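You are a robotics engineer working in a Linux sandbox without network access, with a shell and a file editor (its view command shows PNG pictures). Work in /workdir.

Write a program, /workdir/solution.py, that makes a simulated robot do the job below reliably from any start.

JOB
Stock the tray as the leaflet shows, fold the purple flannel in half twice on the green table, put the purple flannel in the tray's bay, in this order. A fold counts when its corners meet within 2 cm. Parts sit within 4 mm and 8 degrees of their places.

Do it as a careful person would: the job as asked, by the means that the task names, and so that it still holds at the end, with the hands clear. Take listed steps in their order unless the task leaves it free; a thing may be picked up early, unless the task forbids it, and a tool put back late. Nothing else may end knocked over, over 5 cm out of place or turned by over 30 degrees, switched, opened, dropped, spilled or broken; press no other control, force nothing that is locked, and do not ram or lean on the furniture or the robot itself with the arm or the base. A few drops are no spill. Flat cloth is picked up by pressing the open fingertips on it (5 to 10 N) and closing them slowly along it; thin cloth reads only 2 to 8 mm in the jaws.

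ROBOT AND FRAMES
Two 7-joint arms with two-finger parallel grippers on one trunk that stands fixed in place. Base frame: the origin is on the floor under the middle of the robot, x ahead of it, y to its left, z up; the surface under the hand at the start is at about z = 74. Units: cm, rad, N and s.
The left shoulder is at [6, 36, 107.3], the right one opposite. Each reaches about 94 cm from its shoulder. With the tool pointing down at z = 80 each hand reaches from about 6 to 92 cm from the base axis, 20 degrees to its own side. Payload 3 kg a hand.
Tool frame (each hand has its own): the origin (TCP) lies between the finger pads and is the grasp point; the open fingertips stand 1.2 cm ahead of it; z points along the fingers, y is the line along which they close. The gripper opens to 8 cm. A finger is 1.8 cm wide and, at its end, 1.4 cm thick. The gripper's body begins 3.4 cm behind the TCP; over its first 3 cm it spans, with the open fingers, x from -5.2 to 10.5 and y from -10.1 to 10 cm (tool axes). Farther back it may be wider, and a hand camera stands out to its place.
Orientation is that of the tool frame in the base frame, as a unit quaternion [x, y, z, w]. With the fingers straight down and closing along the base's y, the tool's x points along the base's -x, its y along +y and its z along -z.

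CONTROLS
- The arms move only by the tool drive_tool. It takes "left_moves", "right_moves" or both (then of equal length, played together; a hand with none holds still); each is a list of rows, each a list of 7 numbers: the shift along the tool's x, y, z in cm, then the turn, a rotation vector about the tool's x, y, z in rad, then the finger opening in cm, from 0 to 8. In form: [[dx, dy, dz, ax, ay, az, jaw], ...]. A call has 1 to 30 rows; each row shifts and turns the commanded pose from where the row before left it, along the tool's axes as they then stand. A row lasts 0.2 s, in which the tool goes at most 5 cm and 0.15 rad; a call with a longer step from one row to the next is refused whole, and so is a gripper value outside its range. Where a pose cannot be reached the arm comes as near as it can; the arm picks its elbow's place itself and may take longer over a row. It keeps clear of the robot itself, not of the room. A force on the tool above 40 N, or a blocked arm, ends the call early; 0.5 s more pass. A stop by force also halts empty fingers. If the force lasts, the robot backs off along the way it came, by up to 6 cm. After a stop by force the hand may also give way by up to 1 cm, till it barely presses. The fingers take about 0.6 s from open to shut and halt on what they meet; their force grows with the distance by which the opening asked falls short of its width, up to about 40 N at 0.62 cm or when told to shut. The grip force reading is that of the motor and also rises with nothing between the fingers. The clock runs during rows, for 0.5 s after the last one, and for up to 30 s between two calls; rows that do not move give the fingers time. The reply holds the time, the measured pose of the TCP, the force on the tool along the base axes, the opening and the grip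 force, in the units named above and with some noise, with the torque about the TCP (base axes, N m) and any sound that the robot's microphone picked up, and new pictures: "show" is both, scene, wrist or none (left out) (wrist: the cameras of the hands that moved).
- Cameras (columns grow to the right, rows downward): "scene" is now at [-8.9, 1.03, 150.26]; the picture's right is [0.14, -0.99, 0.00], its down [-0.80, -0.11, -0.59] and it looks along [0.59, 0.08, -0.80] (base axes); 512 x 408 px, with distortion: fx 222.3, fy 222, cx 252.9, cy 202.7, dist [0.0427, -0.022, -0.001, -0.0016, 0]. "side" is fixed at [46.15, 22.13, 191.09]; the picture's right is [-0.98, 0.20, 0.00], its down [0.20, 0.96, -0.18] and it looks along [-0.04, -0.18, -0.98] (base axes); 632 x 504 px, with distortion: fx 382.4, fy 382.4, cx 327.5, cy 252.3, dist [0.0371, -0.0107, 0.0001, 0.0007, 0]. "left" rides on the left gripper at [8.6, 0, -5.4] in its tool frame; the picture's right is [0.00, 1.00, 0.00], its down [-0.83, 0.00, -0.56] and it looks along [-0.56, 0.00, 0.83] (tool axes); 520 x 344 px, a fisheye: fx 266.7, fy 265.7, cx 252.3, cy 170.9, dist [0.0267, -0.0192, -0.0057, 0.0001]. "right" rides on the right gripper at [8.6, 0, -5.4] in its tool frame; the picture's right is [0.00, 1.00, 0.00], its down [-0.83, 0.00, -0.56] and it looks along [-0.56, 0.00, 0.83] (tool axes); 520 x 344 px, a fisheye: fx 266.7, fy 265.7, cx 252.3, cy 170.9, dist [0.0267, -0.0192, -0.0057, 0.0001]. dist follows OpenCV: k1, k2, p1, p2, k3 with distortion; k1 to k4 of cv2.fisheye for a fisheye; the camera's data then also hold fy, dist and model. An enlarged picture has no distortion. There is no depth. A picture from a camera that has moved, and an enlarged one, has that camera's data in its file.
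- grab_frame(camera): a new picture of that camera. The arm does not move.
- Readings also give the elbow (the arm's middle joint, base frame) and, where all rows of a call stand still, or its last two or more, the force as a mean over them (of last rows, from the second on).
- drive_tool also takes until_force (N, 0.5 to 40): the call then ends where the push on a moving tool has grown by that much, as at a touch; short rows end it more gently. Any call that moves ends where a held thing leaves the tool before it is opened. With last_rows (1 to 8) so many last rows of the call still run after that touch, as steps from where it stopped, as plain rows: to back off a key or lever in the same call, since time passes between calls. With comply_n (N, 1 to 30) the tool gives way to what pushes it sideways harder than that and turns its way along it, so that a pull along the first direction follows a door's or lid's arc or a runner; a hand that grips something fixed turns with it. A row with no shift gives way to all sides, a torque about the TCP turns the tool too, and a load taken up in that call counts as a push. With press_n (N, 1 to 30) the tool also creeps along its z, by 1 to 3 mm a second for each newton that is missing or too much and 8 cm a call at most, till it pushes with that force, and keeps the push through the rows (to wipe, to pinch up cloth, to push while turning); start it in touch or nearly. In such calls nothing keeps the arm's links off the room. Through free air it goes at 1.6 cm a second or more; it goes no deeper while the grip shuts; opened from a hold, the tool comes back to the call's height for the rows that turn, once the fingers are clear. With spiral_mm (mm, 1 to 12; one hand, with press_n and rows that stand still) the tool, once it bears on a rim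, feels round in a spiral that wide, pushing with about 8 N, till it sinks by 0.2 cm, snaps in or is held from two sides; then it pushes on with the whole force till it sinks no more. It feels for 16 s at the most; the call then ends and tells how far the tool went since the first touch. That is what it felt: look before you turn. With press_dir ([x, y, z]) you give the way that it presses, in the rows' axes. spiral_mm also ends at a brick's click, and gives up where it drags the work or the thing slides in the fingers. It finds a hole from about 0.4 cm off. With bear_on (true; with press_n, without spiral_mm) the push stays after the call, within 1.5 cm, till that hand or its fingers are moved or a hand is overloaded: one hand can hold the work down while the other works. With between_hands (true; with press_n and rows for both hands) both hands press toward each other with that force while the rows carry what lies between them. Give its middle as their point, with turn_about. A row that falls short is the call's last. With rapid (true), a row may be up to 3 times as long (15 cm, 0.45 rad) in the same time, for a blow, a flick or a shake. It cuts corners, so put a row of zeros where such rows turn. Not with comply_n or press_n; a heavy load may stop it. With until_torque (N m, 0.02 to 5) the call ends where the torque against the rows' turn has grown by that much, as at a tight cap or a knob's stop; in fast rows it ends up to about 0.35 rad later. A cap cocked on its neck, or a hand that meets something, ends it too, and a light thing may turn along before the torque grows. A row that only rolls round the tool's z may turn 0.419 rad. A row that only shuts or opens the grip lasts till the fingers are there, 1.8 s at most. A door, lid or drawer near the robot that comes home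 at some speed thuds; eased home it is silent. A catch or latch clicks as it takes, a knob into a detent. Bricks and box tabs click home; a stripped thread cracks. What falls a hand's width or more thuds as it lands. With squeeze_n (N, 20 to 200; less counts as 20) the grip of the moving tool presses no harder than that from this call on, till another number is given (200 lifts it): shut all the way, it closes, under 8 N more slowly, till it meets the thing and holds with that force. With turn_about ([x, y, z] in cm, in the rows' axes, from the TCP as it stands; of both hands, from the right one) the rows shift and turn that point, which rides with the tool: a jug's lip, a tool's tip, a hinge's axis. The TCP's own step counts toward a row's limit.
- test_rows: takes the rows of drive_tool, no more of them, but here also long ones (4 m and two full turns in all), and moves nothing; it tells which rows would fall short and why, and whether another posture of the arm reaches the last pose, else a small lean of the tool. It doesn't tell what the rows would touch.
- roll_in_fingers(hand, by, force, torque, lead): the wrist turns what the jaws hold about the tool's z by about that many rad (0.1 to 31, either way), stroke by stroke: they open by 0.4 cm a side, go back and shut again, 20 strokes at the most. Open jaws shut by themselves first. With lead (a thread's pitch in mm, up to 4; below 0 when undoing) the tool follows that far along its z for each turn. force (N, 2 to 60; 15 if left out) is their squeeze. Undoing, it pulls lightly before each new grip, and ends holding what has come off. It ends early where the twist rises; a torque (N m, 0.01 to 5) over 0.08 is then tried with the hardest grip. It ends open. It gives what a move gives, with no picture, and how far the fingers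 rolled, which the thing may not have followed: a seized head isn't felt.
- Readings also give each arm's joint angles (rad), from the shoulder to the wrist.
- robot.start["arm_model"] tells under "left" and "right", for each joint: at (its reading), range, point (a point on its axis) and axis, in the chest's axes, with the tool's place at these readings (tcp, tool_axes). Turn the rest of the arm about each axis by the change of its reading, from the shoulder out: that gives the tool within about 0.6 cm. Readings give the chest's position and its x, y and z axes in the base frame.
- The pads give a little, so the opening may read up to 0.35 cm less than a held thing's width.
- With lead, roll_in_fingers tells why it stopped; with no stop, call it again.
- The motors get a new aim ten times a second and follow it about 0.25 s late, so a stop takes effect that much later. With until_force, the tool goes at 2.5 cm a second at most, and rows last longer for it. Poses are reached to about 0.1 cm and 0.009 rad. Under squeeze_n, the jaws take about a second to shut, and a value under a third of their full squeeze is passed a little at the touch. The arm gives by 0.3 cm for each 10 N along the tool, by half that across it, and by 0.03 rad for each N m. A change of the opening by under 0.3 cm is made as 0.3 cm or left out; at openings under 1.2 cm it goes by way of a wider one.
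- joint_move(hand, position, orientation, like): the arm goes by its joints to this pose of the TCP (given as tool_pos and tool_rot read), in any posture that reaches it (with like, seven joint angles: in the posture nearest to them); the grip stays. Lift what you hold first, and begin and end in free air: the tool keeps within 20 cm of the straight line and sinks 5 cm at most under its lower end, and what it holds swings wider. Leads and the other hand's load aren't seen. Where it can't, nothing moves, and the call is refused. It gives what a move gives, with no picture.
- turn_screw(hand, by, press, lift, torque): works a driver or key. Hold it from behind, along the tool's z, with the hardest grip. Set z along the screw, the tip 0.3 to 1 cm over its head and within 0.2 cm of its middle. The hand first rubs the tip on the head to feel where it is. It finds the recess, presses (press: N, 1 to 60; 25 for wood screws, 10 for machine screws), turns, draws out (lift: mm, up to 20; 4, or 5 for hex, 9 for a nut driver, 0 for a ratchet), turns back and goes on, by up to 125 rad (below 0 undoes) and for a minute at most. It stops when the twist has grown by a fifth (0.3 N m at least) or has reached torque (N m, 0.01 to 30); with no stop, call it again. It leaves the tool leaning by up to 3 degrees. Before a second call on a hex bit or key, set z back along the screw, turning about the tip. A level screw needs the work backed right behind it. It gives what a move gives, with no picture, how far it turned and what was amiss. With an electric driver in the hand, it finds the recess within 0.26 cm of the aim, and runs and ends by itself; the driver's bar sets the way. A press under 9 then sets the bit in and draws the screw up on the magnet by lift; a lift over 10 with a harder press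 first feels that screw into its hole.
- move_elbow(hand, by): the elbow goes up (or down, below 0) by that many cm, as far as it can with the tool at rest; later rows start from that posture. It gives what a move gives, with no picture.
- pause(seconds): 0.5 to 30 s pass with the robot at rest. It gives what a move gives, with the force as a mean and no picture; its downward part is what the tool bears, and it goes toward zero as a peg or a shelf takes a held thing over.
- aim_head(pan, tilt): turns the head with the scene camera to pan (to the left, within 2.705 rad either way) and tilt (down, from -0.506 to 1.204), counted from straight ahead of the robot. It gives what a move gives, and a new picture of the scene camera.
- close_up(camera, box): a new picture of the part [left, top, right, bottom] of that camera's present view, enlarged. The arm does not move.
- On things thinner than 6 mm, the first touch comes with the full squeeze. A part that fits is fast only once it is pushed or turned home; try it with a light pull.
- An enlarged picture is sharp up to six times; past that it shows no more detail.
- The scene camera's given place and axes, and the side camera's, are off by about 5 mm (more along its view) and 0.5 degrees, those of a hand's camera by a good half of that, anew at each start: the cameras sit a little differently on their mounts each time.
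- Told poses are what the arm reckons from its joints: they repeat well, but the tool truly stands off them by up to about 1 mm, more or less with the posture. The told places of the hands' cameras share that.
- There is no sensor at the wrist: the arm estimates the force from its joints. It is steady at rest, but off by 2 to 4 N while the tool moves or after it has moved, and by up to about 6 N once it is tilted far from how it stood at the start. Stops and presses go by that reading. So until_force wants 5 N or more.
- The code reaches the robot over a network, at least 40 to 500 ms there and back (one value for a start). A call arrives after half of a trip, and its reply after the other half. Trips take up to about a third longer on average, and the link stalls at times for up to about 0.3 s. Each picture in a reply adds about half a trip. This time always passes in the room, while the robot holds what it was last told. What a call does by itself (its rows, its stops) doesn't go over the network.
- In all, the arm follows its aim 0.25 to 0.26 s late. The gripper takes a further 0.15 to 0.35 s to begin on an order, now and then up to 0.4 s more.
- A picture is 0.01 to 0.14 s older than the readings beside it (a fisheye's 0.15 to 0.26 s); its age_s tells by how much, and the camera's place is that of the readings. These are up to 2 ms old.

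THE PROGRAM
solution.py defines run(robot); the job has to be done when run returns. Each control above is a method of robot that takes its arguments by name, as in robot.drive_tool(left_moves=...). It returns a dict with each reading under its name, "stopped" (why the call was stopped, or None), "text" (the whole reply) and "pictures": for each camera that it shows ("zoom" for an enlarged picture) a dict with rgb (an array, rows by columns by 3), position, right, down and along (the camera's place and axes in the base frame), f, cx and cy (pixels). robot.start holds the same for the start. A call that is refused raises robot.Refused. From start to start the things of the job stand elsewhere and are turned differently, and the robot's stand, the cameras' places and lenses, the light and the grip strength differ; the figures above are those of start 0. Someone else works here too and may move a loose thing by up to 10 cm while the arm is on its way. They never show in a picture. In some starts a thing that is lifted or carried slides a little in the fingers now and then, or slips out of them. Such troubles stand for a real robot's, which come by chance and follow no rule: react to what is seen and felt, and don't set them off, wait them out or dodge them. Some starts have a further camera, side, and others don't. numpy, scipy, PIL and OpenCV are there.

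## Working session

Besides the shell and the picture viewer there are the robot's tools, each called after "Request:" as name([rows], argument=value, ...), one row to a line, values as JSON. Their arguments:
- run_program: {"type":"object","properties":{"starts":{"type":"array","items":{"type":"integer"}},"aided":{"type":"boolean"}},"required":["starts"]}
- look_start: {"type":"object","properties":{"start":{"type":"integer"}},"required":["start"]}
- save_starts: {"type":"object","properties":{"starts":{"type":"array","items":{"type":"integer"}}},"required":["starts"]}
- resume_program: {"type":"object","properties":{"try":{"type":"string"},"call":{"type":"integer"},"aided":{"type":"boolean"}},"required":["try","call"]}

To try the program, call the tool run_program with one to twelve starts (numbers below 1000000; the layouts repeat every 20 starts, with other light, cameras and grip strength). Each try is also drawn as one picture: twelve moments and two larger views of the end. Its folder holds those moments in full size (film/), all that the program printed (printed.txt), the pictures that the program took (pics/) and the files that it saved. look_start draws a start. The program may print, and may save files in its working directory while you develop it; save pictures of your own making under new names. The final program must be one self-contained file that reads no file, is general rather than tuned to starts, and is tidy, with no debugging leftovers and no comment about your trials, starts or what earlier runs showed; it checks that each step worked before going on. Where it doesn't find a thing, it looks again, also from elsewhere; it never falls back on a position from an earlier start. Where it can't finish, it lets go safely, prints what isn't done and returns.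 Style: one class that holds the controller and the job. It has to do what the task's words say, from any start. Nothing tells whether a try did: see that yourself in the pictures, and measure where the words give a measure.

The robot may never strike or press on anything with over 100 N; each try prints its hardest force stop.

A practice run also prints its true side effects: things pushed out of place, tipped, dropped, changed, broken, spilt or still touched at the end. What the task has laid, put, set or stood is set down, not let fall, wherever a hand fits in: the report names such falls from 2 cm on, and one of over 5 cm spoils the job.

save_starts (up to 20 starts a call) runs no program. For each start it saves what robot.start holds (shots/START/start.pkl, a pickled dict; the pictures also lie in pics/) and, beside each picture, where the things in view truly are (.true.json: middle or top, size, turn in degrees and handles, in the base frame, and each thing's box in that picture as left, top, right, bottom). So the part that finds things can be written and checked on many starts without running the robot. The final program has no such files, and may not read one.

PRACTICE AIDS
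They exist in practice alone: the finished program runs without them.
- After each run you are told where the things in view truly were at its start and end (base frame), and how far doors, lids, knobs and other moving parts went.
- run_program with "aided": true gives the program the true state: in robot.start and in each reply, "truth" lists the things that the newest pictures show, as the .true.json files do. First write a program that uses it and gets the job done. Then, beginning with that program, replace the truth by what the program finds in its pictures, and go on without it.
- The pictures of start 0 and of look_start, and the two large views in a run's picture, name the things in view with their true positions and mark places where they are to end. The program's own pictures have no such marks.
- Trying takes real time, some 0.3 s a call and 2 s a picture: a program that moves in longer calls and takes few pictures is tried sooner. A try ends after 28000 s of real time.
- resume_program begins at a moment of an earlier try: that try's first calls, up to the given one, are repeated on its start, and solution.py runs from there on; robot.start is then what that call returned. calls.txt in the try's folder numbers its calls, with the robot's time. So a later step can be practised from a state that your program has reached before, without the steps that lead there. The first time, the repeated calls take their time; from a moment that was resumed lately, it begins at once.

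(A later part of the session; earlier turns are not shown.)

```bash
cd /workdir; cat m_wal.py; cat src/e_main.py; cat src/z_debug.py; cat build.py; cat mk.py
```

```text
    def truth(self, tag, hand):
        X = self.tool(hand)
        view = self.look(hand); dump(self, view, 'hand', None, tag=tag)
        if tag not in ('before',):
            view = self.look_closer('scene', self.view_of('scene', self.scene.picture), at(TRUTH['purple flannel']['centre'], TABLE + 4) + grid((-12, 12), (-12, 12), (-4, 4)).reshape(-1, 3))
            dump(self, view, 'side', None, tag=tag)
        C = np.array(TRUTH['purple flannel']['own_corners'])
        if self.o is None: self.o = np.argsort(C[:, 2])
        C = C[self.o]; R = standing((0, 0), self.fold_yaw)[:3, :3]
        log('  %-6s G%.2f' % (tag, norm(C[:, None, :2] - C[None, :, :2], axis=-1).max()), C[0] - (0, 0, TABLE), *((C[1:] - C[0]) @ R).round(1), 'gap', self.gap(hand), 'z%.2f' % (X[2, 3] - TABLE), self.reading[hand + '_ft_force'][2])

    def packet(self):
        outline = self.see_flannel('left'); box = flannel_box(outline, self.fold_yaw); along, across = box.axes; self.fold_yaw = heading(along)
        self.truth('before', 'left'); log('   box', box.middle, box.size, self.fold_yaw)
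        return box

    def wipe(self, poses, opening, z=3.0, press=5):
        self.travel('left', raised(poses[0], 5), opening); self.move('left', [poses[0]], step=1.5, until_force=8)
        if press: self.move('left', [self.tool('left')], rest=6, press_n=press)
        dz = self.tool('left')[2, 3] - poses[0][2, 3]; log('WIPE z%.2f' % (self.tool('left')[2, 3] - TABLE), self.reading['left_ft_force'])
        self.move('left', [raised(X, dz) for X in poses[1:]], step=1, rest=2); log('   f', self.reading['left_ft_force'])
        self.move('left', [raised(self.tool('left'), 9)]); self.truth('after', 'left')

    def crease_carry(self, path, bite=5.5, roll=12, hand='left'):
        box = self.packet(); along, across = box.axes
        log('CARRY', bite, roll, path)
        PINCHES[4] = (bite, bite + 0.8, roll, TABLE + 1.37 + np.sin(np.radians(roll)) * (bite + 0.8) / 2)
        inward = across; tip = box.middle - box.size[1] / 2 * across
        view, outline = self.hover_over(hand, tip, inward, 0, 4)
        if not self.pinch({hand: SimpleNamespace(tip=tip, inward=inward, view=view, yaw=0)}, 4): return
        self.truth('shut', hand)
        X = self.tool(hand); ty = heading(self.tray[:, 0])
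        def over(y, z, lean=0): return hand_pose(apply(self.tray, (0, y, z)), ty, -lean * self.tray[:2, 1])
        y0 = apply(inv(self.tray), X[:3, 3])[1]
        self.move(hand, [raised(X, 1), over(y0 + 1, 7, 6), over(y0 + 2, path[0][1])], step=1.5, rest=0)
        for stage in path:
            self.move(hand, [over(*stage)], step=1.2, rest=2); self.truth('go', hand)
        self.release({hand: -self.tray[:2, 1]}, bite + 1, still=0.3, rise=1.2); self.truth('after', hand)
        self.flannel = apply(self.tray, at(BAY, 0))[:2]

    def do(self):
        restore(self); self.folds = 2; self.o = None; self.scene = self.look('scene')
        self.look('right'); self.flannel = np.array(TRUTH['purple flannel']['centre'][:2]); self.park('right')
        box = self.packet(); end = apply(self.tray, (0, -18 - 13.5, 0))[:2]
        poses = [hand_pose(at(box.middle + (0, -2) + (end - box.middle) * t, TABLE + 3.2) + (0, 2 * (t == 0), 0), self.fold_yaw - 180 + (180 - self.fold_yaw) * t) for t in np.linspace(0, 1, 7)]
        self.wipe(poses, 6); self.fold_yaw = 180; self.flannel = end
        self.crease_carry([(-14, 12), (-11, 12), (-8.2, 12), (-5.6, 8), (-3.5, 5)])
        box = self.packet(); local = apply(inv(self.tray), at(box.middle, 0))[:2]
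        for extra in (0.5, 1.5):
            box = self.packet(); local = apply(inv(self.tray), at(box.middle, 0))[:2]
            shift = np.array([10 + extra - local[0] - box.size[0] / 2, -17.35 - extra - local[1] + box.size[1] / 2]); log('JOG', shift)
            self.wipe([hand_pose(apply(self.tray, at(local + d, 3.9)), 45) for d in (0, shift)], 5, press=4)
        self.packet()


def run(robot):
    WelcomeTrayJob(robot).do()

    # ------------------------------------------------------------ the whole job

    def clear_hands(self):
        """Lowers whatever a hand still holds until it bears, lets go of it, and parks both arms."""
        for hand in SHOULDERS:
            if self.jaw[hand] == 0 and self.gap(hand) > 0.12:
                X = self.tool(hand)
                self.move(hand, [raised(X, TABLE + 2 - X[2, 3])], step=1, until_force=6)
                self.grip(hand, min(self.gap(hand) + 2, 8))
                self.move(hand, [raised(self.tool(hand), 10)], step=2.5)
        self.park()

    def do(self):
        stored = False
        try:
            self.set_up()
            self.stock_tray()
            self.check_tray()
            self.stock_tray()
            self.park(); self.look('scene'); final(self)  #DBG
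            stored = self.fold_and_store()
            self.park('right')
            self.check_tray()
        except (LookupError, self.robot.Refused) as trouble:
            import traceback; log(traceback.format_exc()[-900:])  #DBG
            print('Stopped:', trouble)
        self.clear_hands()
        cloth(self, self.look('scene'), 'end'); final(self); log('END', stored, len(self.stocked), 't', self.reading['t'])  #DBG
        missing = [f'the {name} bottle' if name in BOTTLES else f'the {name}' for name in SHAPES
                   if name not in self.stocked] + ['the folded flannel'] * (not stored)
        print('Not in its place: ' + ', '.join(missing) if missing else 'The tray is stocked and holds the folded flannel.')


def run(robot):
    WelcomeTrayJob(robot).do()


import pickle, os
np.set_printoptions(precision=2, suppress=True, linewidth=200)
LOG = open('log.txt', 'w'); TRUTH = {}; COUNT = [0]
NM = {'yellow': 'little yellow bottle', 'black': 'little black bottle', 'pink': 'little pink bottle', 'green': 'little green bottle', 'tumbler': 'blue tumbler', 'dish': 'soap dish', 'soap': 'guest soap', 'tray': 'welcome tray', 'cloth': 'purple flannel'}
def log(*a): print(*a, file=LOG, flush=True)
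def note(job, reply):
    for t in reply.get('truth', []): TRUTH[t['name']] = t
def err(name, X):
    t = TRUTH.get(NM[name])
    if t is None or X is None: return '' if X is None else 'at %s' % X[:3, 3]
    m = apply(X, (0, 0, 1.4) if name == 'tray' else SHAPES[name].middle)
    a = heading(X[:, 0]) - t['yaw'] + (90 if name in BOTTLES else -90)
    return 'E%s y%.0f t%.0f/%d' % (m - t['centre'], 0 if name == 'tumbler' else wrap(a, 0, 360 if name in BOTTLES else 180), tilt_of(X), t['tilt'])
def dev(A, B):
    D = A @ inv(B); return '%s%s' % (D[:3, 3], np.degrees(Rotation.from_matrix(D[:3, :3]).as_rotvec()).round(0))
def dump(job, view, name, X, **more):
    COUNT[0] += 1; pic = dict(view.picture); pic['rgb'] = cv2.imencode('.png', view.rgb)[1]
    log('      #%d' % COUNT[0]) if False else None
    pickle.dump(dict(picture=pic, mount=view.mount.copy(), boxes=view.boxes, name=name, X=X, parts=dict(job.parts), tray=job.tray, tool={h: job.tool(h) for h in SHOULDERS}, truth=dict(TRUTH), line=LOG.tell(), **more), open('d%03d.pkl' % COUNT[0], 'wb'))
def final(job):
    tr = TRUTH.get('welcome tray')
    if tr is None: return
    X = standing(tr['centre'], tr['yaw'] + 90)
    for n in SHAPES:
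        t = TRUTH[NM[n]]; g = X @ inv(job.tray) @ job.goal(n)
        log('FINAL', n, apply(inv(g), t['centre']) - SHAPES[n].middle, 'yaw', t['yaw'] - tr['yaw'], 'tilt', t['tilt'])
_run = run
def run(robot):
    import traceback
    try: _run(robot)
    except Exception:
        log(traceback.format_exc()[-900:]); print('EXC')
SPOIL = (0,)
def cloth(job, view, tag, **more):
    t = TRUTH.get('purple flannel'); s = ''
    if t:
        C = np.array(t['own_corners']); s = 'open %s own %s' % (t.get('lies_open'), C.tolist())
        if tag == 'see' and job.folds:
            D = norm(C[:, None, :2] - C[None, :, :2], axis=-1)
            s += ' GAP %.2f' % (D.max() if job.folds == 2 else np.sort(D, axis=1)[:, 1].max())
    log('  ' + tag, s); dump(job, view, 'cloth', None, **more)
import sys,re,glob
final='final' in sys.argv; main=[a for a in sys.argv[1:] if a.endswith('.py')]
F=['src/a_vision.py','src/a2_cloth.py','src/b_plan.py','src/c_job.py','src/d_cloth.py',main[0] if main else 'src/e_main.py']+([] if final else ['src/z_debug.py'])
import os
s=''.join(open(f).read() for f in F if os.path.exists(f))
if final: s=''.join(l for l in s.splitlines(True) if '#DBG' not in l)
open('solution.py','w').write(s);compile(s,'solution.py','exec');print(len(s.splitlines()),'lines')
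# python3 mk.py main.py runs/X ... : dev build with the states of those runs embedded
import sys,pickle,glob,subprocess,numpy as np
subprocess.run(['python3','build.py',sys.argv[1]]);SS=[]
for run in sys.argv[2:]:
    D=[pickle.load(open(f,'rb')) for f in sorted(glob.glob(run+'/d*.pkl'))]
    M={}
    for d in D:
        if d['picture'].get('model')=='fisheye':
            h=min(d['tool'],key=lambda h:np.linalg.norm(d['tool'][h][:3,3]-d['picture']['position']));M[h]=d['mount'].tolist()
        else: M['scene']=d['mount'].tolist()
    C=[d for d in D if d['name']=='cloth'];d=C[0] if C else D[-1]
    SS.append(dict(run=run,tray=d['tray'].tolist(),mounts=M,face=d['boxes'][-1][0].tolist(),parts={k:v.round(4).tolist() for k,v in d['parts'].items()},
              keys=[np.r_[c['tool']['right'][:3,3],c['tool']['left'][:3,3]].round(2).tolist() for c in C]))
open('solution.py','a').write('''
STATES = %r
def restore(job):
    key = np.r_[job.tool('right')[:3, 3], job.tool('left')[:3, 3]]
    STATE = min(STATES, key=lambda S: norm(np.array(S['keys']) - key, axis=1).min()); log('RESTORE', STATE['run'], '%%.2f' %% norm(np.array(STATE['keys']) - key, axis=1).min())
    job.tray = np.array(STATE['tray']); job.leaflet = np.array(STATE['face']) @ inv(FACE)
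    for k, v in STATE['mounts'].items(): job.mounts[k][:] = v
    job.parts = {k: np.array(v) for k, v in STATE['parts'].items()}; job.stocked = set(job.parts)
    job.order = sorted(BOTTLES, key=lambda n: job.parts[n][0, 3])
    job.front, job.right = job.tray[0, 3] - 26, job.tray[1, 3] - 101; job.spoil = 0; job.run = int(STATE['run'].split('start')[1])
    for h in SHOULDERS: job.jaw[h] = 0.0 if job.gap(h) < 1.5 else min(job.gap(h), 8)
'''%SS)
```

```bash
cd /workdir; sed -n 1,360p src/c_job.py
```

```text
# ---------------------------------------------------------------- the controller and the job

class WelcomeTrayJob:
    """Moves both arms, keeps track of what the cameras have shown, and does the job step by step."""

    def __init__(self, robot):
        self.robot = robot
        self.reading = robot.start
        self.jaw = dict.fromkeys(SHOULDERS, 8.0)
        self.mounts = {camera: np.zeros(6) for camera in ('scene', 'left', 'right')}
        self.scene = self.tray = self.leaflet = self.order = None
        self.parts = {}
        self.votes = {}
        self.tries = dict.fromkeys(SHAPES, 0)
        self.stocked = set()
        self.spare_spots = []
        self.front = self.right = self.flannel = None
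        self.dragged = SimpleNamespace(tip=np.zeros(2), inward=np.zeros(2))
        self.area = self.idle = 0
        self.laid = self.brought = self.thin_pinch = False
        self.random = np.random.default_rng(0)
        self.folds = 0
        self.fold_yaw = 0

    # ------------------------------------------------------------ moving

    def tool(self, hand):
        X = pose(self.reading[hand + '_tool_pos'])
        X[:3, :3] = Rotation.from_quat(self.reading[hand + '_tool_rot']).as_matrix()
        return X

    def gap(self, hand):
        return self.reading[hand + '_finger_gap']

    def rows(self, paths, step, turn=8.2):
        """Rows for paths given as {hand: [(pose, opening), ...]}, all of one length; notes the last openings."""
        now = {hand: self.tool(hand) for hand in paths}
        rows = {hand: [] for hand in paths}
        for stage in zip(*paths.values()):
            ways = [apart(now[hand], X) for hand, (X, _) in zip(paths, stage)]
            count = int(max(max(far / step, angle / turn) for far, angle in ways)) + 1
            for hand, (X, opening) in zip(paths, stage):
                self.jaw[hand] = opening = float(np.clip(opening, 0, 8))
                shift = now[hand][:3, :3].T @ (X[:3, 3] - now[hand][:3, 3]) / count
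                spin = Rotation.from_matrix(now[hand][:3, :3].T @ X[:3, :3]).as_rotvec() / count
                rows[hand] += [[*Rotation.from_rotvec(-i * spin).apply(shift), *spin, opening] for i in range(count)]
                now[hand] = X
        return {hand: np.array(rows[hand]).tolist() for hand in rows}

    def drive(self, paths, step=4.5, rest=1, **options):
        """Plays the paths; tells whether all hands got to their ends without a stop."""
        rows = self.rows(paths, step)
        way = max(apart(self.tool(hand), path[-1][0])[0] for hand, path in paths.items())
        for hand in paths:
            rows[hand] += [[0.0] * 6 + [self.jaw[hand]]] * rest
        for first in range(0, len(rows[hand]), 30):
            self.reading = self.robot.drive_tool(
                **{hand + '_moves': rows[hand][first:first + 30] for hand in rows}, **options)
            if self.reading['stopped']:
                if 'as was asked' not in self.reading['stopped']: log('  STOP', self.reading['stopped'][:110])  #DBG
                return False
        misses = np.array([apart(self.tool(hand), path[-1][0]) for hand, path in paths.items()])
        if not (misses < (0.6 + 0.02 * way, 4)).all(): log('  SHORT', misses.ravel(), [p[-1][0][:3, 3] for p in paths.values()])  #DBG
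        return bool((misses < (0.6 + 0.02 * way, 4)).all())

    def move(self, hand, poses, opening=None, **options):
        opening = self.jaw[hand] if opening is None else opening
        return self.drive({hand: [(X, opening) for X in poses]}, **options)

    def grip(self, hand, opening):
        self.jaw[hand] = opening
        self.reading = self.robot.drive_tool(**{hand + '_moves': [[0.0] * 6 + [opening]] * 2})

    def way_to(self, hand, end):
        """A route on which the hand passes over all the things."""
        start = self.tool(hand)
        body = corners_of(hand_boxes(np.eye(4), 8))
        height = OVER_PARTS - min((body @ X[2, :3]).min() for X in route(hand, start, end, 0))
        for extra in (0, 5, 10, 15, 20):
            poses = route(hand, start, end, height + extra)
            if self.leaflet is None or min(box_distance(box, apply(self.leaflet, LEAFLET_SKIN)).min()
                                           for X in poses[:-1] for box in hand_boxes(X, 8)[-3:]) > 1:
                break
        return poses

    def travel(self, hand, end, opening=None):
        poses = self.way_to(hand, end)
        opening = self.jaw[hand] if opening is None else opening
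        if self.drive({hand: [(poses[0], self.jaw[hand])] + [(X, opening) for X in poses[1:]]}, rest=2):
            return True
        if self.reading['stopped']:
            return False
        self.untangle(hand, poses[-2])
        return self.move(hand, [end], opening, rest=2)

    def carry(self, shape, held, end):
        """Brings the part in the left hand to the end pose, a little above whatever lies under its way."""
        obstacles, poses = self.obstacles(), route('left', self.tool('left'), end @ inv(held), 0)
        floor = TABLE + 2 if len(self.parts) == len(SHAPES) - 1 else OVER_PARTS
        heights = []
        for X in poses[:-1]:
            boxes = hand_boxes(X, self.gap('left')) + [(X @ held, shape.low, shape.high)]
            near = np.vstack([obstacles[norm(obstacles[:, :2] - X[:2, 3], axis=1) < 26], (0, 0, 0)])
            lifts = floor - corners_of(boxes)[:, 2].min() + np.arange(14)
            heights.append(X[2, 3] + next((lift for lift in lifts if min(
                box_distance(box, near - lift * UP).min() for box in boxes) > 1.6), lifts[-1]))
        heights = np.maximum(maximum_filter1d(heights, 3), [self.tool('left')[2, 3]] + [0] * (len(heights) - 1))
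        over = [raised(X, z - X[2, 3]) for X, z in zip(poses, heights)]
        if not self.move('left', over + poses[-1:], step=3.5, rest=2) and not self.reading['stopped']:
            self.move('left', [raised(self.tool('left'), 15)])
            self.untangle('left', raised(poses[-1], 15))
            self.move('left', poses[-1:], rest=2)

    def untangle(self, hand, X):
        """Goes by the joints to a pose in free air that the rows didn't reach, with the elbow up."""
        side = np.sign(SHOULDERS[hand][1])
        azimuth, roll = np.radians([heading(X[:3, 3] - SHOULDERS[hand]), wrist_roll(hand, X)])
        like = [-side * azimuth, 0.3, 0, 2, 0, 1.2, side * roll]
        log('  untangle', hand, self.reading[hand + '_joint angles'], np.round(like, 2))  #DBG
        try:
            self.reading = self.robot.joint_move(hand=hand, position=X[:3, 3].tolist(), like=list(map(float, like)),
                                                 orientation=Rotation.from_matrix(X[:3, :3]).as_quat().tolist())
        except self.robot.Refused:
            pass

    def raise_elbow(self, hand):
        """Brings the elbow, which drifts aside over many moves, back over the arm."""
        if abs(self.reading[hand + '_joint angles'][2]) > 0.5:
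            before = self.reading[hand + '_joint angles'], self.reading[hand + '_elbow']  #DBG
            self.reading = self.robot.move_elbow(hand=hand, by=30)
            log('  elbow', hand, *before, self.reading[hand + '_joint angles'], self.reading[hand + '_elbow'])  #DBG
        if abs(self.reading[hand + '_joint angles'][2]) > 0.8:
            self.untangle(hand, self.tool(hand))

    def park(self, *hands):
        for hand in hands or SHOULDERS:
            if apart(self.tool(hand), PARKED[hand])[0] > 2:
                self.travel(hand, PARKED[hand], 8)

    # ------------------------------------------------------------ looking

    def view_of(self, camera, picture):
        boxes = [box for hand in SHOULDERS
                 for box in hand_boxes(self.tool(hand), self.gap(hand))[:7 if hand == camera else None]]
        if self.leaflet is not None:
            boxes.append((self.leaflet @ FACE, (-1.5, -FACE_HALF - 2, -2), (6, FACE_HALF + 2, FACE_HEIGHT + 1.5)))
        return make_view(picture, self.mounts[camera], boxes)

    def look(self, camera):
        reply = self.robot.grab_frame(camera=camera)
        note(self, reply)  #DBG
        return self.view_of(camera, reply['pictures'][camera])

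    def look_closer(self, camera, view, points):
        """An enlarged picture of the part of the camera's present view that holds the points."""
        pixels = project(view, points)
        size = np.array(view.rgb.shape[1::-1])
        half = np.clip((np.ptp(pixels, axis=0) / size).max() / 2, 0.09, 0.5) * size
        centre = np.clip((pixels.min(0) + pixels.max(0)) / 2, half, size - half)
        reply = self.robot.close_up(camera=camera, box=[int(edge) for edge in (*(centre - half), *(centre + half))])
        return self.view_of(camera, reply['pictures']['zoom'])

    def viewpoint(self, target, yaw, distance, pitch=0, above=0):
        """The pose from which a hand's camera has the target at that distance and angle above its axis."""
        X = hand_pose((0, 0, 0), yaw, pitch * bearing(yaw))
        across, ahead = distance * bearing(124 - above)
        return pose(target - apply(X, (8.6 + across, 0, ahead - 5.4))) @ X

    def look_down(self, hand, target, distance, turn=0, above=0):
        """Views the target as steeply as the hand's reach allows."""
        yaw = heading(target - SHOULDERS[hand]) + turn
        poses = [self.viewpoint(target, yaw, distance, pitch, above) for pitch in (-22, -12, 0, 12)]
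        self.travel(hand, max(poses, key=lambda X: min(reach_margin(hand, X), 1.5)), 8)
        return self.look(hand)

    def obstacles(self, *but):
        """Points all over the things on the table."""
        return np.vstack([apply(self.leaflet, LEAFLET_SKIN), apply(self.tray, TRAY_SKIN)]
                         + [apply(X, SHAPES[name].skin) for name, X in self.parts.items() if name not in but])

    def part_boxes(self, but=None):
        """What may hide the given part or, without one, the tray."""
        boxes = [(X, SHAPES[name].low, SHAPES[name].high) for name, X in self.parts.items() if name != but]
        return boxes + [(self.tray, *block) for block in TRAY_BLOCKS if but]

    def ground(self, name, xy):
        """The height of what a part with its middle over xy rests on."""
        x, y, _ = apply(inv(self.tray), at(xy, 0))
        if abs(x) > 11 or abs(y) > 18:
            return TABLE
        if name == 'soap' and 'dish' in self.parts and norm(xy[:2] - self.parts['dish'][:2, 3]) < 1.5:
            return self.parts['dish'][2, 3] + 0.5
        sockets = HOLES if name in BOTTLES else [TUMBLER_HOLE] if name == 'tumbler' else [RECESS]
        if y < 3 or norm(np.array(sockets) - (x, y), axis=1).min() < 0.6:
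            return TABLE + FLOOR
        return TABLE + (1.4 if x < 0 and y < 12.4 else DECK)

    def survey(self):
        """Finds the tray, the leaflet and the parts with the head's camera, turning it until they show."""
        self.park()
        for pan, tilt in ((0.1, 0.88), (0.35, 0.8), (-0.2, 0.8), (0.1, 0.65)):
            self.reading = self.robot.aim_head(pan=pan, tilt=tilt)
            self.scene = self.look('scene')
            tray = find_tray(self.scene)
            if self.order is None:
                self.leaflet = None
                self.scene = self.view_of('scene', self.scene.picture)
                leaflet = find_leaflet(self.scene)
                if leaflet is not None:
                    rim = apply(leaflet, FACE_CORNERS * (1, 1.1, 1.05))
                    self.order = read_leaflet(self.look_closer('scene', self.scene, rim), leaflet)
                    self.leaflet = leaflet
                    self.scene = self.view_of('scene', self.scene.picture)
            if tray is not None and self.order is not None:
                if self.tray is None or apart(tray, self.tray)[0] > 1.5:
                    self.move_tray(tray)
                return
        raise LookupError('the tray or the leaflet was not found')

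    def survey_parts(self):
        """Looks over the whole table in enlarged pictures for the parts that aren't in their places yet."""
        self.survey()
        centres = [self.tray[:3, 3] + (-8, y, 0) for y in (27, -5, -37)]
        views = [self.look_closer('scene', self.scene, centre + grid((-19, 16), (-19, 19), [0]).reshape(-1, 3))
                 for centre in centres]
        for name in set(SHAPES) - self.stocked:
            found = [self.match(view, name, xy) for view, centre in zip(views, centres)
                     for xy in colour_spots(view, name, centre, (34, 28)) if self.on_table(xy)]
            merit, X = max(found, key=lambda match: match[0] - 0.15 * (match[1][2, 3] > TABLE + 0.3), default=(0, None))
            self.parts.pop(name, None)
            self.votes.pop(name, None)
            if merit > 0.5:
                self.parts[name] = X
                log('survey', name, '%.2f' % merit, err(name, X))  #DBG
        around = np.vstack([disc(radius, TABLE) for radius in (1.5, 4)])
        spots = apply(self.tray, at(grid((-19, -10, 0), np.arange(-37, 38, 9.0)).reshape(-1, 2), 0))
        self.spare_spots = [spot for spot in spots if share(self.scene, 'table', around + at(spot, 0)).mean() > 0.8]

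    def on_table(self, xy):
        """Whether the table or the tray shows on nearly all sides of the place."""
        around = at(xy, 0) + np.stack([disc(radius, TABLE) for radius in (2.5, 4, 5.5, 7)])
        ground = sum(share(self.scene, colour, around) for colour in ('table', 'wood', 'flannel'))
        return (ground.max(0) > 0.5).mean() > 0.55

    def match(self, view, name, xy):
        """The merit and the pose of the part if it stands, lies or leans near xy."""
        close = view.picture.get('model') == 'fisheye'
        boxes, z = self.part_boxes(name) if close else (), self.ground(name, xy)
        merit, X = match_part(view, name, xy, z, False, boxes)
        if merit < 0.78 and name != 'dish':
            fallen = match_part(view, name, xy, z, True, boxes)
            if fallen[0] > merit + (0.15 if name == 'soap' else 0.05):
                merit, X = fallen
        if close and 0.4 < merit < 0.85 and self.touches_tray(name, X):
            low = min(self.ground(name, xy + 2.5 * bearing(way)) for way in range(0, 360, 90))
            leaning = match_leaning(view, name, X, low, boxes)
            if leaning[0] > max(merit + 0.07, 0.75) and tilt_of(leaning[1]) > UPRIGHT + 2:
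                return leaning
        return merit, X

    def touches_tray(self, name, X):
        """Whether the part is at a wall of the tray or on its deck."""
        return norm(apply(inv(self.tray) @ X, SHAPES[name].skin)[:, None, :2] - TRAY_SKIN[:, :2], axis=-1).min() < 1

    def sight(self, name, view):
        """Finds the part in a hand's view, where it was or else nearby, and notes its pose."""
        shape, before = SHAPES[name], self.parts.get(name)
        near = view.eye if before is None else apply(before, shape.middle)
        merit, X = (0, None) if before is None else fit_part(view, name, before, self.part_boxes(name))
        seated = merit > 0.65 and apart(X, self.goal(name))[0] < 0.6
        if before is not None and merit < 0.85 and not seated:
            merit, X = max((merit, X), self.match(view, name, near[:2]), key=lambda match: match[0])
        if merit < 0.72 and not seated:
            for xy in colour_spots(view, name, near, (24, 24)):
                merit, X = max((merit, X), self.match(view, name, xy), key=lambda match: match[0])
        if merit < 0.55:
            log('  not seen', name, '%.2f' % merit); dump(self, view, name, X)  #DBG
            return False
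        if before is None or norm(apply(X, shape.middle) - near) > 1:
            self.votes.pop(name, None)
        if tilt_of(X) < UPRIGHT and name in BOTTLES:
            X = self.turn_by_label(name, view, standing(X[:2, 3], 0, X[2, 3]))
        elif tilt_of(X) < UPRIGHT and before is not None:
            turn = heading(before[:, 0]) - heading(X[:, 0])
            X = X @ pose(turn=(0, 0, turn if shape.round else 180 * round(turn / 180)))
        self.parts[name] = X
        log('  sight', name, '%.2f' % merit, err(name, X)); dump(self, view, name, X)  #DBG
        return True

    def turn_by_label(self, name, view, X):
        boxes = self.part_boxes(name)
        self.votes[name] = self.votes.get(name, 0) + label_votes(view, X, boxes)
        turn, doubt = label_turn(self.votes[name])
        X = X @ pose(turn=(0, 0, turn))
        if doubt < 12:
            X = fit_flat([view], part_lines(BOTTLE, True), X, (4, 3, 2), (0.2, 0.2, 1.5), boxes)[0]
        return X

    def sight_neighbours(self, name, view):
        """Sharpens the places of the parts that stand close to the given one."""
        for other, X in list(self.parts.items()):
            if (other != name and other not in self.stocked and tilt_of(X) < UPRIGHT
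                    and apart(X, self.parts[name])[0] < 12
                    and in_sight(view, apply(X, SHAPES[other].skin), self.part_boxes(other)).mean() > 0.6):
                merit, found = self.match(view, other, X[:2, 3])
                if merit > 0.72 and tilt_of(found) < UPRIGHT:
                    self.parts[other] = found

    def sight_tray(self, view, boxes=()):
        """Fits the tray anew in a hand's view; the parts in it go along."""
        boxes = self.part_boxes() + list(boxes)
        X, support = fit_flat([view], tray_lines, self.tray, (7, 4, 3, 2), (0.3, 0.3, 1), boxes)
        for turns, shifts in ((span(4, 1), level_shifts(2, 0.15)), (span(20, 2), level_shifts(11, 0.4))):
            if support < 0.8:
                poses = [self.tray @ pose(turn=(0, 0, turn)) for turn in turns]
                start = search(view, tray_lines, poses, shifts, 'wood', (0, 0, DECK), boxes)[1]
                found = fit_flat([view], tray_lines, start, (7, 4, 3, 2), boxes=boxes)
                X, support = found if found[1] > support + 0.1 else (X, support)
        log('  tray %.2f' % support, err('tray', X)); dump(self, view, 'tray', X)  #DBG
        if support > 0.63:
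            self.move_tray(X)
        return support > 0.63

    def move_tray(self, X):
        for name in self.stocked & set(self.parts):
            self.parts[name] = X @ inv(self.tray) @ self.parts[name]
        self.tray = X

    def calibrate(self, camera, views, free_tray):
        """Fits how the camera truly sits on its mount, from views of the tray."""
        mount, tray = self.mounts[camera], self.tray
        before = mount.copy()

        def place(x):
            mount[:] = before + x[:6]
            return tray @ pose(at(x[6:], 0), (0, 0, x[8])) if free_tray else tray

        spread = ([0.5] * 6 if camera == 'scene' else [0.3] * 6) + [1, 1, 2] * free_tray
        x, support = fit_edges(views, tray_lines, place, spread, (9, 6, 4, 3, 2, 2), self.part_boxes())
        self.tray = place(x if support > 0.55 else 0 * x)
        for view in views:
            view.eye = camera_frame(view)[0]
        log('calibrate', camera, mount, '%.2f' % support, err('tray', self.tray))  #DBG
        return support > 0.55

    def calibrate_hand(self, hand, target, stations):
        """Views the tray from the stations (yaw, distance, pitch) that the hand can get to."""
        views = []
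        for station in stations:
            X = self.viewpoint(apply(self.tray, target), *station)
            if self.strain(hand, X, 8, self.obstacles(), 2) < np.inf and self.travel(hand, X, 8):
                views.append(self.look(hand))
                if hand == 'left' and len(views) == 1:
                    self.tray = search(views[0], tray_lines, [self.tray @ pose(turn=(0, 0, turn))
                                                              for turn in span(6, 1)], level_shifts(5, 0.25))[1]
        return len(views) > 1 and self.calibrate(hand, views, hand == 'left')

    def calibrate_head(self):
```

```bash
cd /workdir; sed -n 360,708p src/c_job.py
```

```text
    def calibrate_head(self):
        """Brings the head's camera into line with where the left hand has seen the tray."""
        view = self.look_closer('scene', self.look('scene'), apply(self.tray, TRAY_SKIN * 1.3))
        seen = search(view, tray_lines, [self.tray], level_shifts(4, 0.15))[1]
        right, down = project(view, seen[:3, 3]) - project(view, self.tray[:3, 3])
        self.mounts['scene'][3:5] += np.degrees((-down, right)) / view.picture['f']
        self.calibrate('scene', [view], False)

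    # ------------------------------------------------------------ stocking the tray

    def strain(self, hand, X, opening, obstacles, least=0.2):
        """A cost for bringing the hand to X along its fingers: infinite if it doesn't fit or can't reach."""
        reach = min(reach_margin(hand, X), reach_margin(hand, X @ HOVER))
        boxes = hand_boxes(X, opening)
        if reach < 0 or corners_of(boxes)[:, 2].min() < TABLE + 0.1:
            return np.inf
        near = obstacles[norm(obstacles - X[:3, 3], axis=1) < 28]
        near = np.vstack([near + back * X[:3, 2] for back in (0, 2.5, 5, 7.5)] + [[(0, 0, 0)]])
        room = np.array([box_distance(box, near).min() for box in boxes])
        if room.min() < least:
            return np.inf
        return 1 / room[:6].min() + 0.3 / room[6:].min() + 1 / (reach + 1)

    def goal(self, name):
        """Where the leaflet wants the part; the bottles' labels face the tray's front."""
        if name in BOTTLES:
            return self.tray @ standing(HOLES[self.order.index(name)], 180, FLOOR)
        if name == 'tumbler':
            return self.tray @ standing(TUMBLER_HOLE, 0, FLOOR)
        return self.tray @ standing(RECESS, 0, FLOOR + 0.5 * (name == 'soap'))

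    def release_pose(self, name, turn):
        """The part's pose when the jaws open. The hand leans away from the bottles to get the soap low enough."""
        if name == 'soap':
            return self.goal(name) @ pose((0.12, 0.1, 0.42), (SOAP_LEAN, 0, 0)) @ pose(turn=(0, 0, turn))
        return self.goal(name) @ pose(turn=(0, 0, turn))

    def picks(self, name, *without):
        """The grasps that the left hand can make of the part as it rests now, as (cost, grasp), cheapest first."""
        X, obstacles, picks = self.parts[name], self.obstacles(name, *without), []
        for grasp in GRASPS[name]:
            if (tilt_of(X @ grasp.pose) > 140 and (grasp.width > 1 or tilt_of(X) < UPRIGHT)
                    and (abs((X @ grasp.pose)[2, 1]) < 0.09 or not SHAPES[name].round or tilt_of(X) < 45)):
                Y = hand_at(X, grasp)
                cost = self.strain('left', Y, grasp.opening, obstacles) + abs(grasp.pitch) / 60
                cost += 10 * abs((X @ grasp.pose)[2, 1]) + abs(wrist_roll('left', Y) + 20) / 400
                cost += 2 * (grasp.opening < grasp.width + 1)
                picks.append((cost + min(apart(self.tool('left'), Y)[1], 30) / 150, grasp))
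        return sorted((pick for pick in picks if pick[0] < np.inf), key=lambda pick: pick[0])

    def plan(self, name, aside):
        """A grasp that takes the part to its place or else to a spare spot, where it can be gripped anew.

        aside is None, or the place that the part only has to be taken away from.
        """
        picks, options = self.picks(name), []
        finals = [pick for pick in picks if pick[1].final and aside is None and tilt_of(self.parts[name]) < UPRIGHT]
        turns = range(0, 360, 30) if name == 'tumbler' else (0,) if name in BOTTLES else (0, 180)
        obstacles = self.obstacles(name)
        for (cost, grasp), turn in itertools.product(finals[:4 if name == 'tumbler' else None], turns):
            end = self.release_pose(name, turn) @ grasp.pose
            yaw = abs(yaw_and_lean(inv(self.tray) @ end)[0])
            # A label that is seen from a little to the side shows one of its edges sharply.
            off = abs(yaw - 35) + 50 * (yaw < 20) if name in BOTTLES else yaw if name == 'tumbler' else 0
            if off < 90:
                cost += self.strain('left', end, grasp.width + 1, obstacles, 0.1) + off / 50
                options.append(SimpleNamespace(cost=cost, grasp=grasp, turn=turn, spot=None))
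        if all(option.cost == np.inf for option in options):
            for cost, grasp in picks[:8]:
                cost_there, spot = self.spare_pose(name, grasp, aside)
                options.append(SimpleNamespace(cost=cost + cost_there, grasp=grasp, turn=None, spot=spot))
        return min((option for option in options if option.cost < np.inf), key=lambda option: option.cost, default=None)

    def spare_pose(self, name, grasp, aside=None):
        """The cost and the pose for standing the part on a free spot or, failing that, for laying it there."""
        shape, obstacles, options = SHAPES[name], self.obstacles(name), [(np.inf, None)]
        attitudes = [(0, np.eye(4))]
        if shape.round:
            attitudes.append((20, resting_poses(shape, (0, 0), 0, True)[0]))
        elif name == 'soap':
            attitudes += [(2, pose((0, 0, 0.9), (lean, 0, 0))) for lean in (-35, 35)]
        spots = [(0, apply(self.tray, at(BAY, FLOOR)))] + [(1, spot) for spot in self.spare_spots]
        spots = [(off_bay, spot) for off_bay, spot in spots if norm(obstacles[:, :2] - spot[:2], axis=1).min() > 7
                 and (aside is None or norm(spot - aside) > 17)]
        for (off_bay, spot), (price, attitude), yaw in itertools.product(spots[:6], attitudes, range(0, 360, 30)):
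            X, way = standing(spot, yaw, spot[2]) @ attitude, heading(spot - SHOULDERS['left'])
            if tilt_of(X) > 80:
                cost = 5 * (not off_bay) + abs(wrap(heading(-X[:2, 2]) - way)) / 45
            else:
                cost = off_bay + abs(wrap(yaw_and_lean(X @ grasp.pose)[0] - way)) / 90
            if price + cost < options[-1][0] and tilt_of(X @ grasp.pose) > 95:
                cost += price + self.strain('left', X @ grasp.pose, grasp.width + 1.5, obstacles, 0.5)
                options += [(cost, X)] * int(cost < options[-1][0])
        return options[-1]

    def search_for(self, name):
        """Looks for a missing part with the head, then with the left hand from above the table."""
        self.survey_parts()
        for x, y in itertools.product((-16, 4), (28, 6, -16, -38)):
            if name not in self.parts:
                self.sight(name, self.look_down('left', self.tray[:3, 3] + (x, y, 0), 34))
        return name in self.parts

    def approach(self, name, aside):
        """Hovers over the part and looks until its pose holds still; returns the plan for it."""
        turns = [-50, 0]
        for attempt in range(8):
            if name not in self.parts and not self.search_for(name):
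                return None
            if name in BOTTLES and name not in self.votes and tilt_of(self.parts[name]) < UPRIGHT:
                place = self.parts[name][:3, 3]
                self.parts[name] = standing(place, heading(SHOULDERS['left'] - place), place[2])
            before, plan = self.parts[name], self.plan(name, aside)
            if plan is not None:
                log('  plan', 'cost %.1f pitch %d' % (plan.cost, plan.grasp.pitch), 'yaw %.0f' % yaw_and_lean(before @ plan.grasp.pose)[0], 'spot %s tilt %.0f' % (plan.spot[:3, 3], tilt_of(plan.spot)) if plan.spot is not None else 'place yaw %.0f' % yaw_and_lean(self.release_pose(name, plan.turn) @ plan.grasp.pose)[0])  #DBG
                self.travel('left', hand_at(before, plan.grasp) @ HOVER, plan.grasp.opening)
                view = self.look('left')
            elif turns:
                log('  no plan')  #DBG
                view = self.look_down('left', apply(before, SHAPES[name].middle), 26, turns.pop())
            else:
                return None
            if not self.sight(name, view):
                del self.parts[name]
                continue
            self.sight_neighbours(name, view)
            if (plan is not None and plan.spot is None and attempt in (1, 2) and name in self.votes
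                    and 7 < label_turn(self.votes[name])[1] < 25):
                self.look_at_label(name, plan.grasp)
            elif plan is not None and (plan.spot is None or attempt > 0):
                X = hand_at(self.parts[name], plan.grasp)
                far, angle = apart(self.tool('left'), X @ HOVER)
                if (far < 1.5 and angle < 15 and (plan.spot is not None or tilt_of(self.parts[name]) < UPRIGHT)
                        and self.strain('left', X, plan.grasp.opening, self.obstacles(name)) < np.inf):
                    return plan
        return None

    def look_at_label(self, name, grasp):
        """Looks from further round the bottle, where an edge of the label shows."""
        poses = [self.parts[name] @ pose(turn=(0, 0, turn)) @ grasp.pose @ HOVER for turn in (-35, 35)]
        self.travel('left', max(poses, key=lambda X: reach_margin('left', X)))
        self.sight(name, self.look('left'))

    def holds(self, grasp):
        return abs(self.gap('left') - grasp.width) < min(0.4, 0.65 * grasp.width)

    def pick(self, name, plan):
        """Lowers the open hand round the part, sees that it rests as planned, and shuts the jaws."""
        grasp, before = plan.grasp, self.parts[name]
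        X = hand_at(before, grasp)
        self.move('left', [X @ pose((0, 0, -5.5))], rest=0)
        if self.move('left', [X], step=1, until_force=9):
            view = self.look('left')
            merit, found = self.in_hand(name, view, inv(X) @ before)
            turn = doubt = 0
            if merit > 0.45 and name in self.votes and plan.spot is None:
                self.votes[name] /= 2
                place = at((self.tool('left') @ found)[:2, 3], before[2, 3])
                self.parts[name] = self.turn_by_label(name, view, pose(place))
                turn, doubt = heading((inv(before) @ self.parts[name])[:2, 0]), label_turn(self.votes[name])[1]
                log('  label turn %.0f doubt %.0f' % (turn, doubt), err(name, self.parts[name]))  #DBG
            if merit > 0.45 and (abs(turn) < 18 and doubt < 12 or self.tries[name] > 2):
                self.grip('left', 0)
                log('  grip', self.gap('left'), self.reading['left_grip_force'])  #DBG
                if self.holds(grasp):
                    plan.held = inv(grasp.pose) @ pose(turn=(0, 0, turn))
                    return True
                self.grip('left', grasp.opening)
        self.move('left', [X @ HOVER])
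        return False

    def in_hand(self, name, view, held):
        """How the part sits between the fingers, as a pose in the tool's frame, and the merit of that find."""
        shape, tool = SHAPES[name], self.tool('left')
        lines = part_lines(shape, name in self.votes)
        poses = [tool @ pose(turn=(0, pitch, 0)) @ held for pitch in span(20, 4)]
        shifts = grid(span(0.75, 0.15), [0], np.arange(-0.6, 2, 0.15)).reshape(-1, 3) @ tool[:3, :3].T
        merit, X = search(view, lines, poses, shifts, name, shape.middle)
        fits = []
        for start in (held, inv(tool) @ X):
            def place(x):
                return tool @ pose(x[:3], x[3:]) @ start

            x, support = fit_edges([view], lines, place, (0.2, 0.1, 0.3, 0.3, 2, 4 if shape.round else 0.5), (6, 4, 3, 2))
            fits.append((support, inv(tool) @ place(x)))
        support, found = fits[1] if fits[1][0] > fits[0][0] + 0.08 else fits[0]
        log('  held %.2f %.2f %.2f' % (merit, fits[0][0], fits[1][0]), 'dev', dev(found, held), err(name, tool @ found)); dump(self, view, name, tool @ found)  #DBG
        return (merit + support) / 2, found

    def seat(self, name, plan):
        """The pose at which the part is let go, and how deep that lies under the rim that it has to pass."""
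        if plan.spot is not None:
            return plan.spot, 0
        return self.release_pose(name, plan.turn), {'soap': 0, 'dish': 0.8}.get(name, DECK - FLOOR)

    def line_up(self, name, plan):
        """Carries the part over its seat and looks at both; tells whether it is still held."""
        shape = SHAPES[name]
        for _ in range(3):
            seat, depth = self.seat(name, plan)
            end = raised(seat, depth + 3)
            if apart(self.tool('left') @ plan.held, end)[0] > 3:
                self.carry(shape, plan.held, end)
            else:
                self.move('left', [end @ inv(plan.held)], rest=2)
            if not self.holds(plan.grasp):
                log('  LOST', self.gap('left'))  #DBG
                return False
            view = self.look('left')
            merit, found = self.in_hand(name, view, plan.held)
            plan.held = found if merit > 0.5 else plan.held
            load = [(self.tool('left') @ plan.held, shape.low, shape.high)]
            if plan.spot is None and not self.sight_tray(view, load):
                self.move('left', [raised(self.tool('left'), 12)], rest=2)
                self.sight_tray(self.look('left'))
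            if apart(self.tool('left') @ plan.held, raised(self.seat(name, plan)[0], depth + 3))[0] < 2:
                break
        return True

    def set_down(self, name, plan):
        """Lowers the part until it bears, a little aside where it meets a rim; tells whether it got to its seat."""
        self.parts.pop(name, None)
        for nudge in NUDGES:
            if not (self.line_up(name, plan) if nudge == (0, 0) else self.holds(plan.grasp)):
                return False
            seat, depth = self.seat(name, plan)
            X = seat @ inv(plan.held)
            X = pose(X[:3, :3] @ at(nudge, 0) * (1, 1, 0)) @ X
            dished = name == 'soap' and plan.spot is None
            self.move('left', [raised(X, depth + 0.7)], step=2)
            self.move('left', [raised(X, 0 if dished else -0.35 if depth else -0.8)], step=0.25, until_force=6)
            above = self.tool('left')[2, 3] - X[2, 3]
            log('  down', nudge, 'above %.2f' % above, self.reading['left_ft_force'])  #DBG
            if above < 0.4 or depth == 0:
                self.parts[name] = self.goal(name) if dished else seat
                return self.holds(plan.grasp)
            self.move('left', [raised(self.tool('left'), 0.8)], step=1, rest=2)
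        return False

    def let_go(self, width):
        self.grip('left', min(width + 1.1, 8))
        self.move('left', [self.tool('left') @ HOVER], step=2.5, rest=2)

    def slide(self, X, shift):
        """Presses the left hand's shut fingertips on what lies just under X and slides it by the level shift."""
        if self.travel('left', X @ HOVER, 0) and self.move('left', [X], step=1.5, until_force=8):
            self.move('left', [self.tool('left')], rest=10, press_n=6)
            log('  slide', shift, 'down %.2f' % (X[2, 3] - self.tool('left')[2, 3]), self.reading['left_ft_force'])  #DBG
            self.move('left', [pose(at(shift, 0)) @ self.tool('left')], step=0.1 + norm(shift) / 10, rest=2, press_n=6)
        self.move('left', [self.tool('left') @ HOVER], step=2.5, rest=2)

    def centre_soap(self):
        """Slides the soap, which has some play in the dish, to the dish's middle."""
        for _ in range(3):
            shift = self.goal('soap')[:3, 3] - self.parts['soap'][:3, 3]
            if not 0.2 < norm(shift) < 1:
                return
            self.slide(pose(-shift) @ self.goal('soap') @ pose((0, 0.9, 4.2), (SOAP_LEAN, 0, 0))
                       @ hand_pose((0, 0, 0), 0), shift[:2])
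            view = self.look_down('left', self.parts['soap'][:3, 3], 22)
            self.sight_tray(view)
            self.sight('soap', view)

    def in_place(self, name, label=True):
        """Whether the part, as last seen, sits in its place. From above, a label's turn shows only roughly."""
        offset = inv(self.goal(name)) @ self.parts[name]
        turn, doubt = wrap(heading(offset[:, 0]), 0, 180) * (not SHAPES[name].round), 0
        if label and name in self.votes:
            turn, doubt = heading(offset[:, 0]), label_turn(self.votes[name])[1]
        log('  check', offset[:3, 3], 'turn %.1f doubt %.0f' % (turn, doubt))  #DBG
        return (norm(offset[:3, 3]) < (0.7 if name == 'soap' else 0.4) and abs(turn) < 8 + doubt
                and tilt_of(offset) < UPRIGHT)

    def stock_part(self, name, aside=None):
        """One try at bringing the part to its place, or at least nearer to it."""
        self.tries[name] += 1
        plan = self.approach(name, aside)
        if plan is None and aside is None and name in self.parts and self.tries[name] > 1 and self.make_room(name):
            plan = self.approach(name, aside)
        if plan is None or not self.pick(name, plan):
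            return False
        if not self.set_down(name, plan) and self.holds(plan.grasp):
            plan.spot = self.spare_pose(name, plan.grasp)[1]
            if plan.spot is not None:
                self.set_down(name, plan)
        self.let_go(plan.grasp.width)
        self.votes.pop(name, None)
        if name in self.parts and (name == 'soap' or abs(plan.grasp.pitch) > 60):
            view = self.look_down('left', self.parts[name][:3, 3], 22)
        else:
            view = self.look('left')
        if name in self.parts and plan.spot is None:
            self.sight_tray(view)
        if not self.sight(name, view):
            self.parts.pop(name, None)
            return False
        if name == 'soap':
            self.centre_soap()
        return self.in_place(name)

    def make_room(self, name):
        """Sets aside the fewest parts that keep the hand from this one; tells whether there were any."""
        place = self.parts[name][:3, 3]
        near = [other for other, X in self.parts.items() if other != name and norm(X[:3, 3] - place) < 19]
        near.sort(key=lambda other: other in self.stocked)
        for blockers in (group for count in range(4) for group in itertools.combinations(near, count)):
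            if self.picks(name, *blockers):
                for other in blockers:
                    log('  aside', other)  #DBG
                    self.stocked.discard(other)
                    self.stock_part(other, place)
                return bool(blockers)
        return False

    def set_up(self):
        """Finds the things and learns how the head's and the left hand's camera sit."""
        stations = ((-55, 22, 0), (0, 30, -15), (0, 18, 0), (55, 22, 0))
        for target in ((0, 11, DECK), (-3, 6, DECK)):
            self.survey()
            if self.calibrate_hand('left', target, stations):
                break
        self.park()
        self.calibrate_head()
        self.survey_parts()

    def stock_tray(self):
        """Takes the leaflet's steps in their order, with several tries for each part."""
        while True:
            steps = [[name for name in step if name not in self.stocked and self.tries[name] < TRIES]
                     for step in (self.order, ['tumbler'], ['dish'], ['soap'] * ('dish' in self.stocked))]
            if not any(steps):
                return
            name = min(next(step for step in steps if step), key=self.tries.get)
            log(name, 't', self.reading['t'])  #DBG
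            if self.stock_part(name):
                self.stocked.add(name)
                self.parts[name] = self.goal(name)

    def check_tray(self):
        """Looks at the stocked parts once more; one that two views show out of its place no longer counts."""
        doubted = set(self.stocked)
        for turn in (0, -45):
            if doubted:
                view = self.look_down('left', apply(self.tray, (0, 11, DECK)), 27, turn)
                self.sight_tray(view)
                doubted = {name for name in doubted if not (self.sight(name, view) and self.in_place(name, False))}
        self.votes = {}
        self.stocked -= doubted
        self.parts.update({name: self.goal(name) for name in self.stocked})
```

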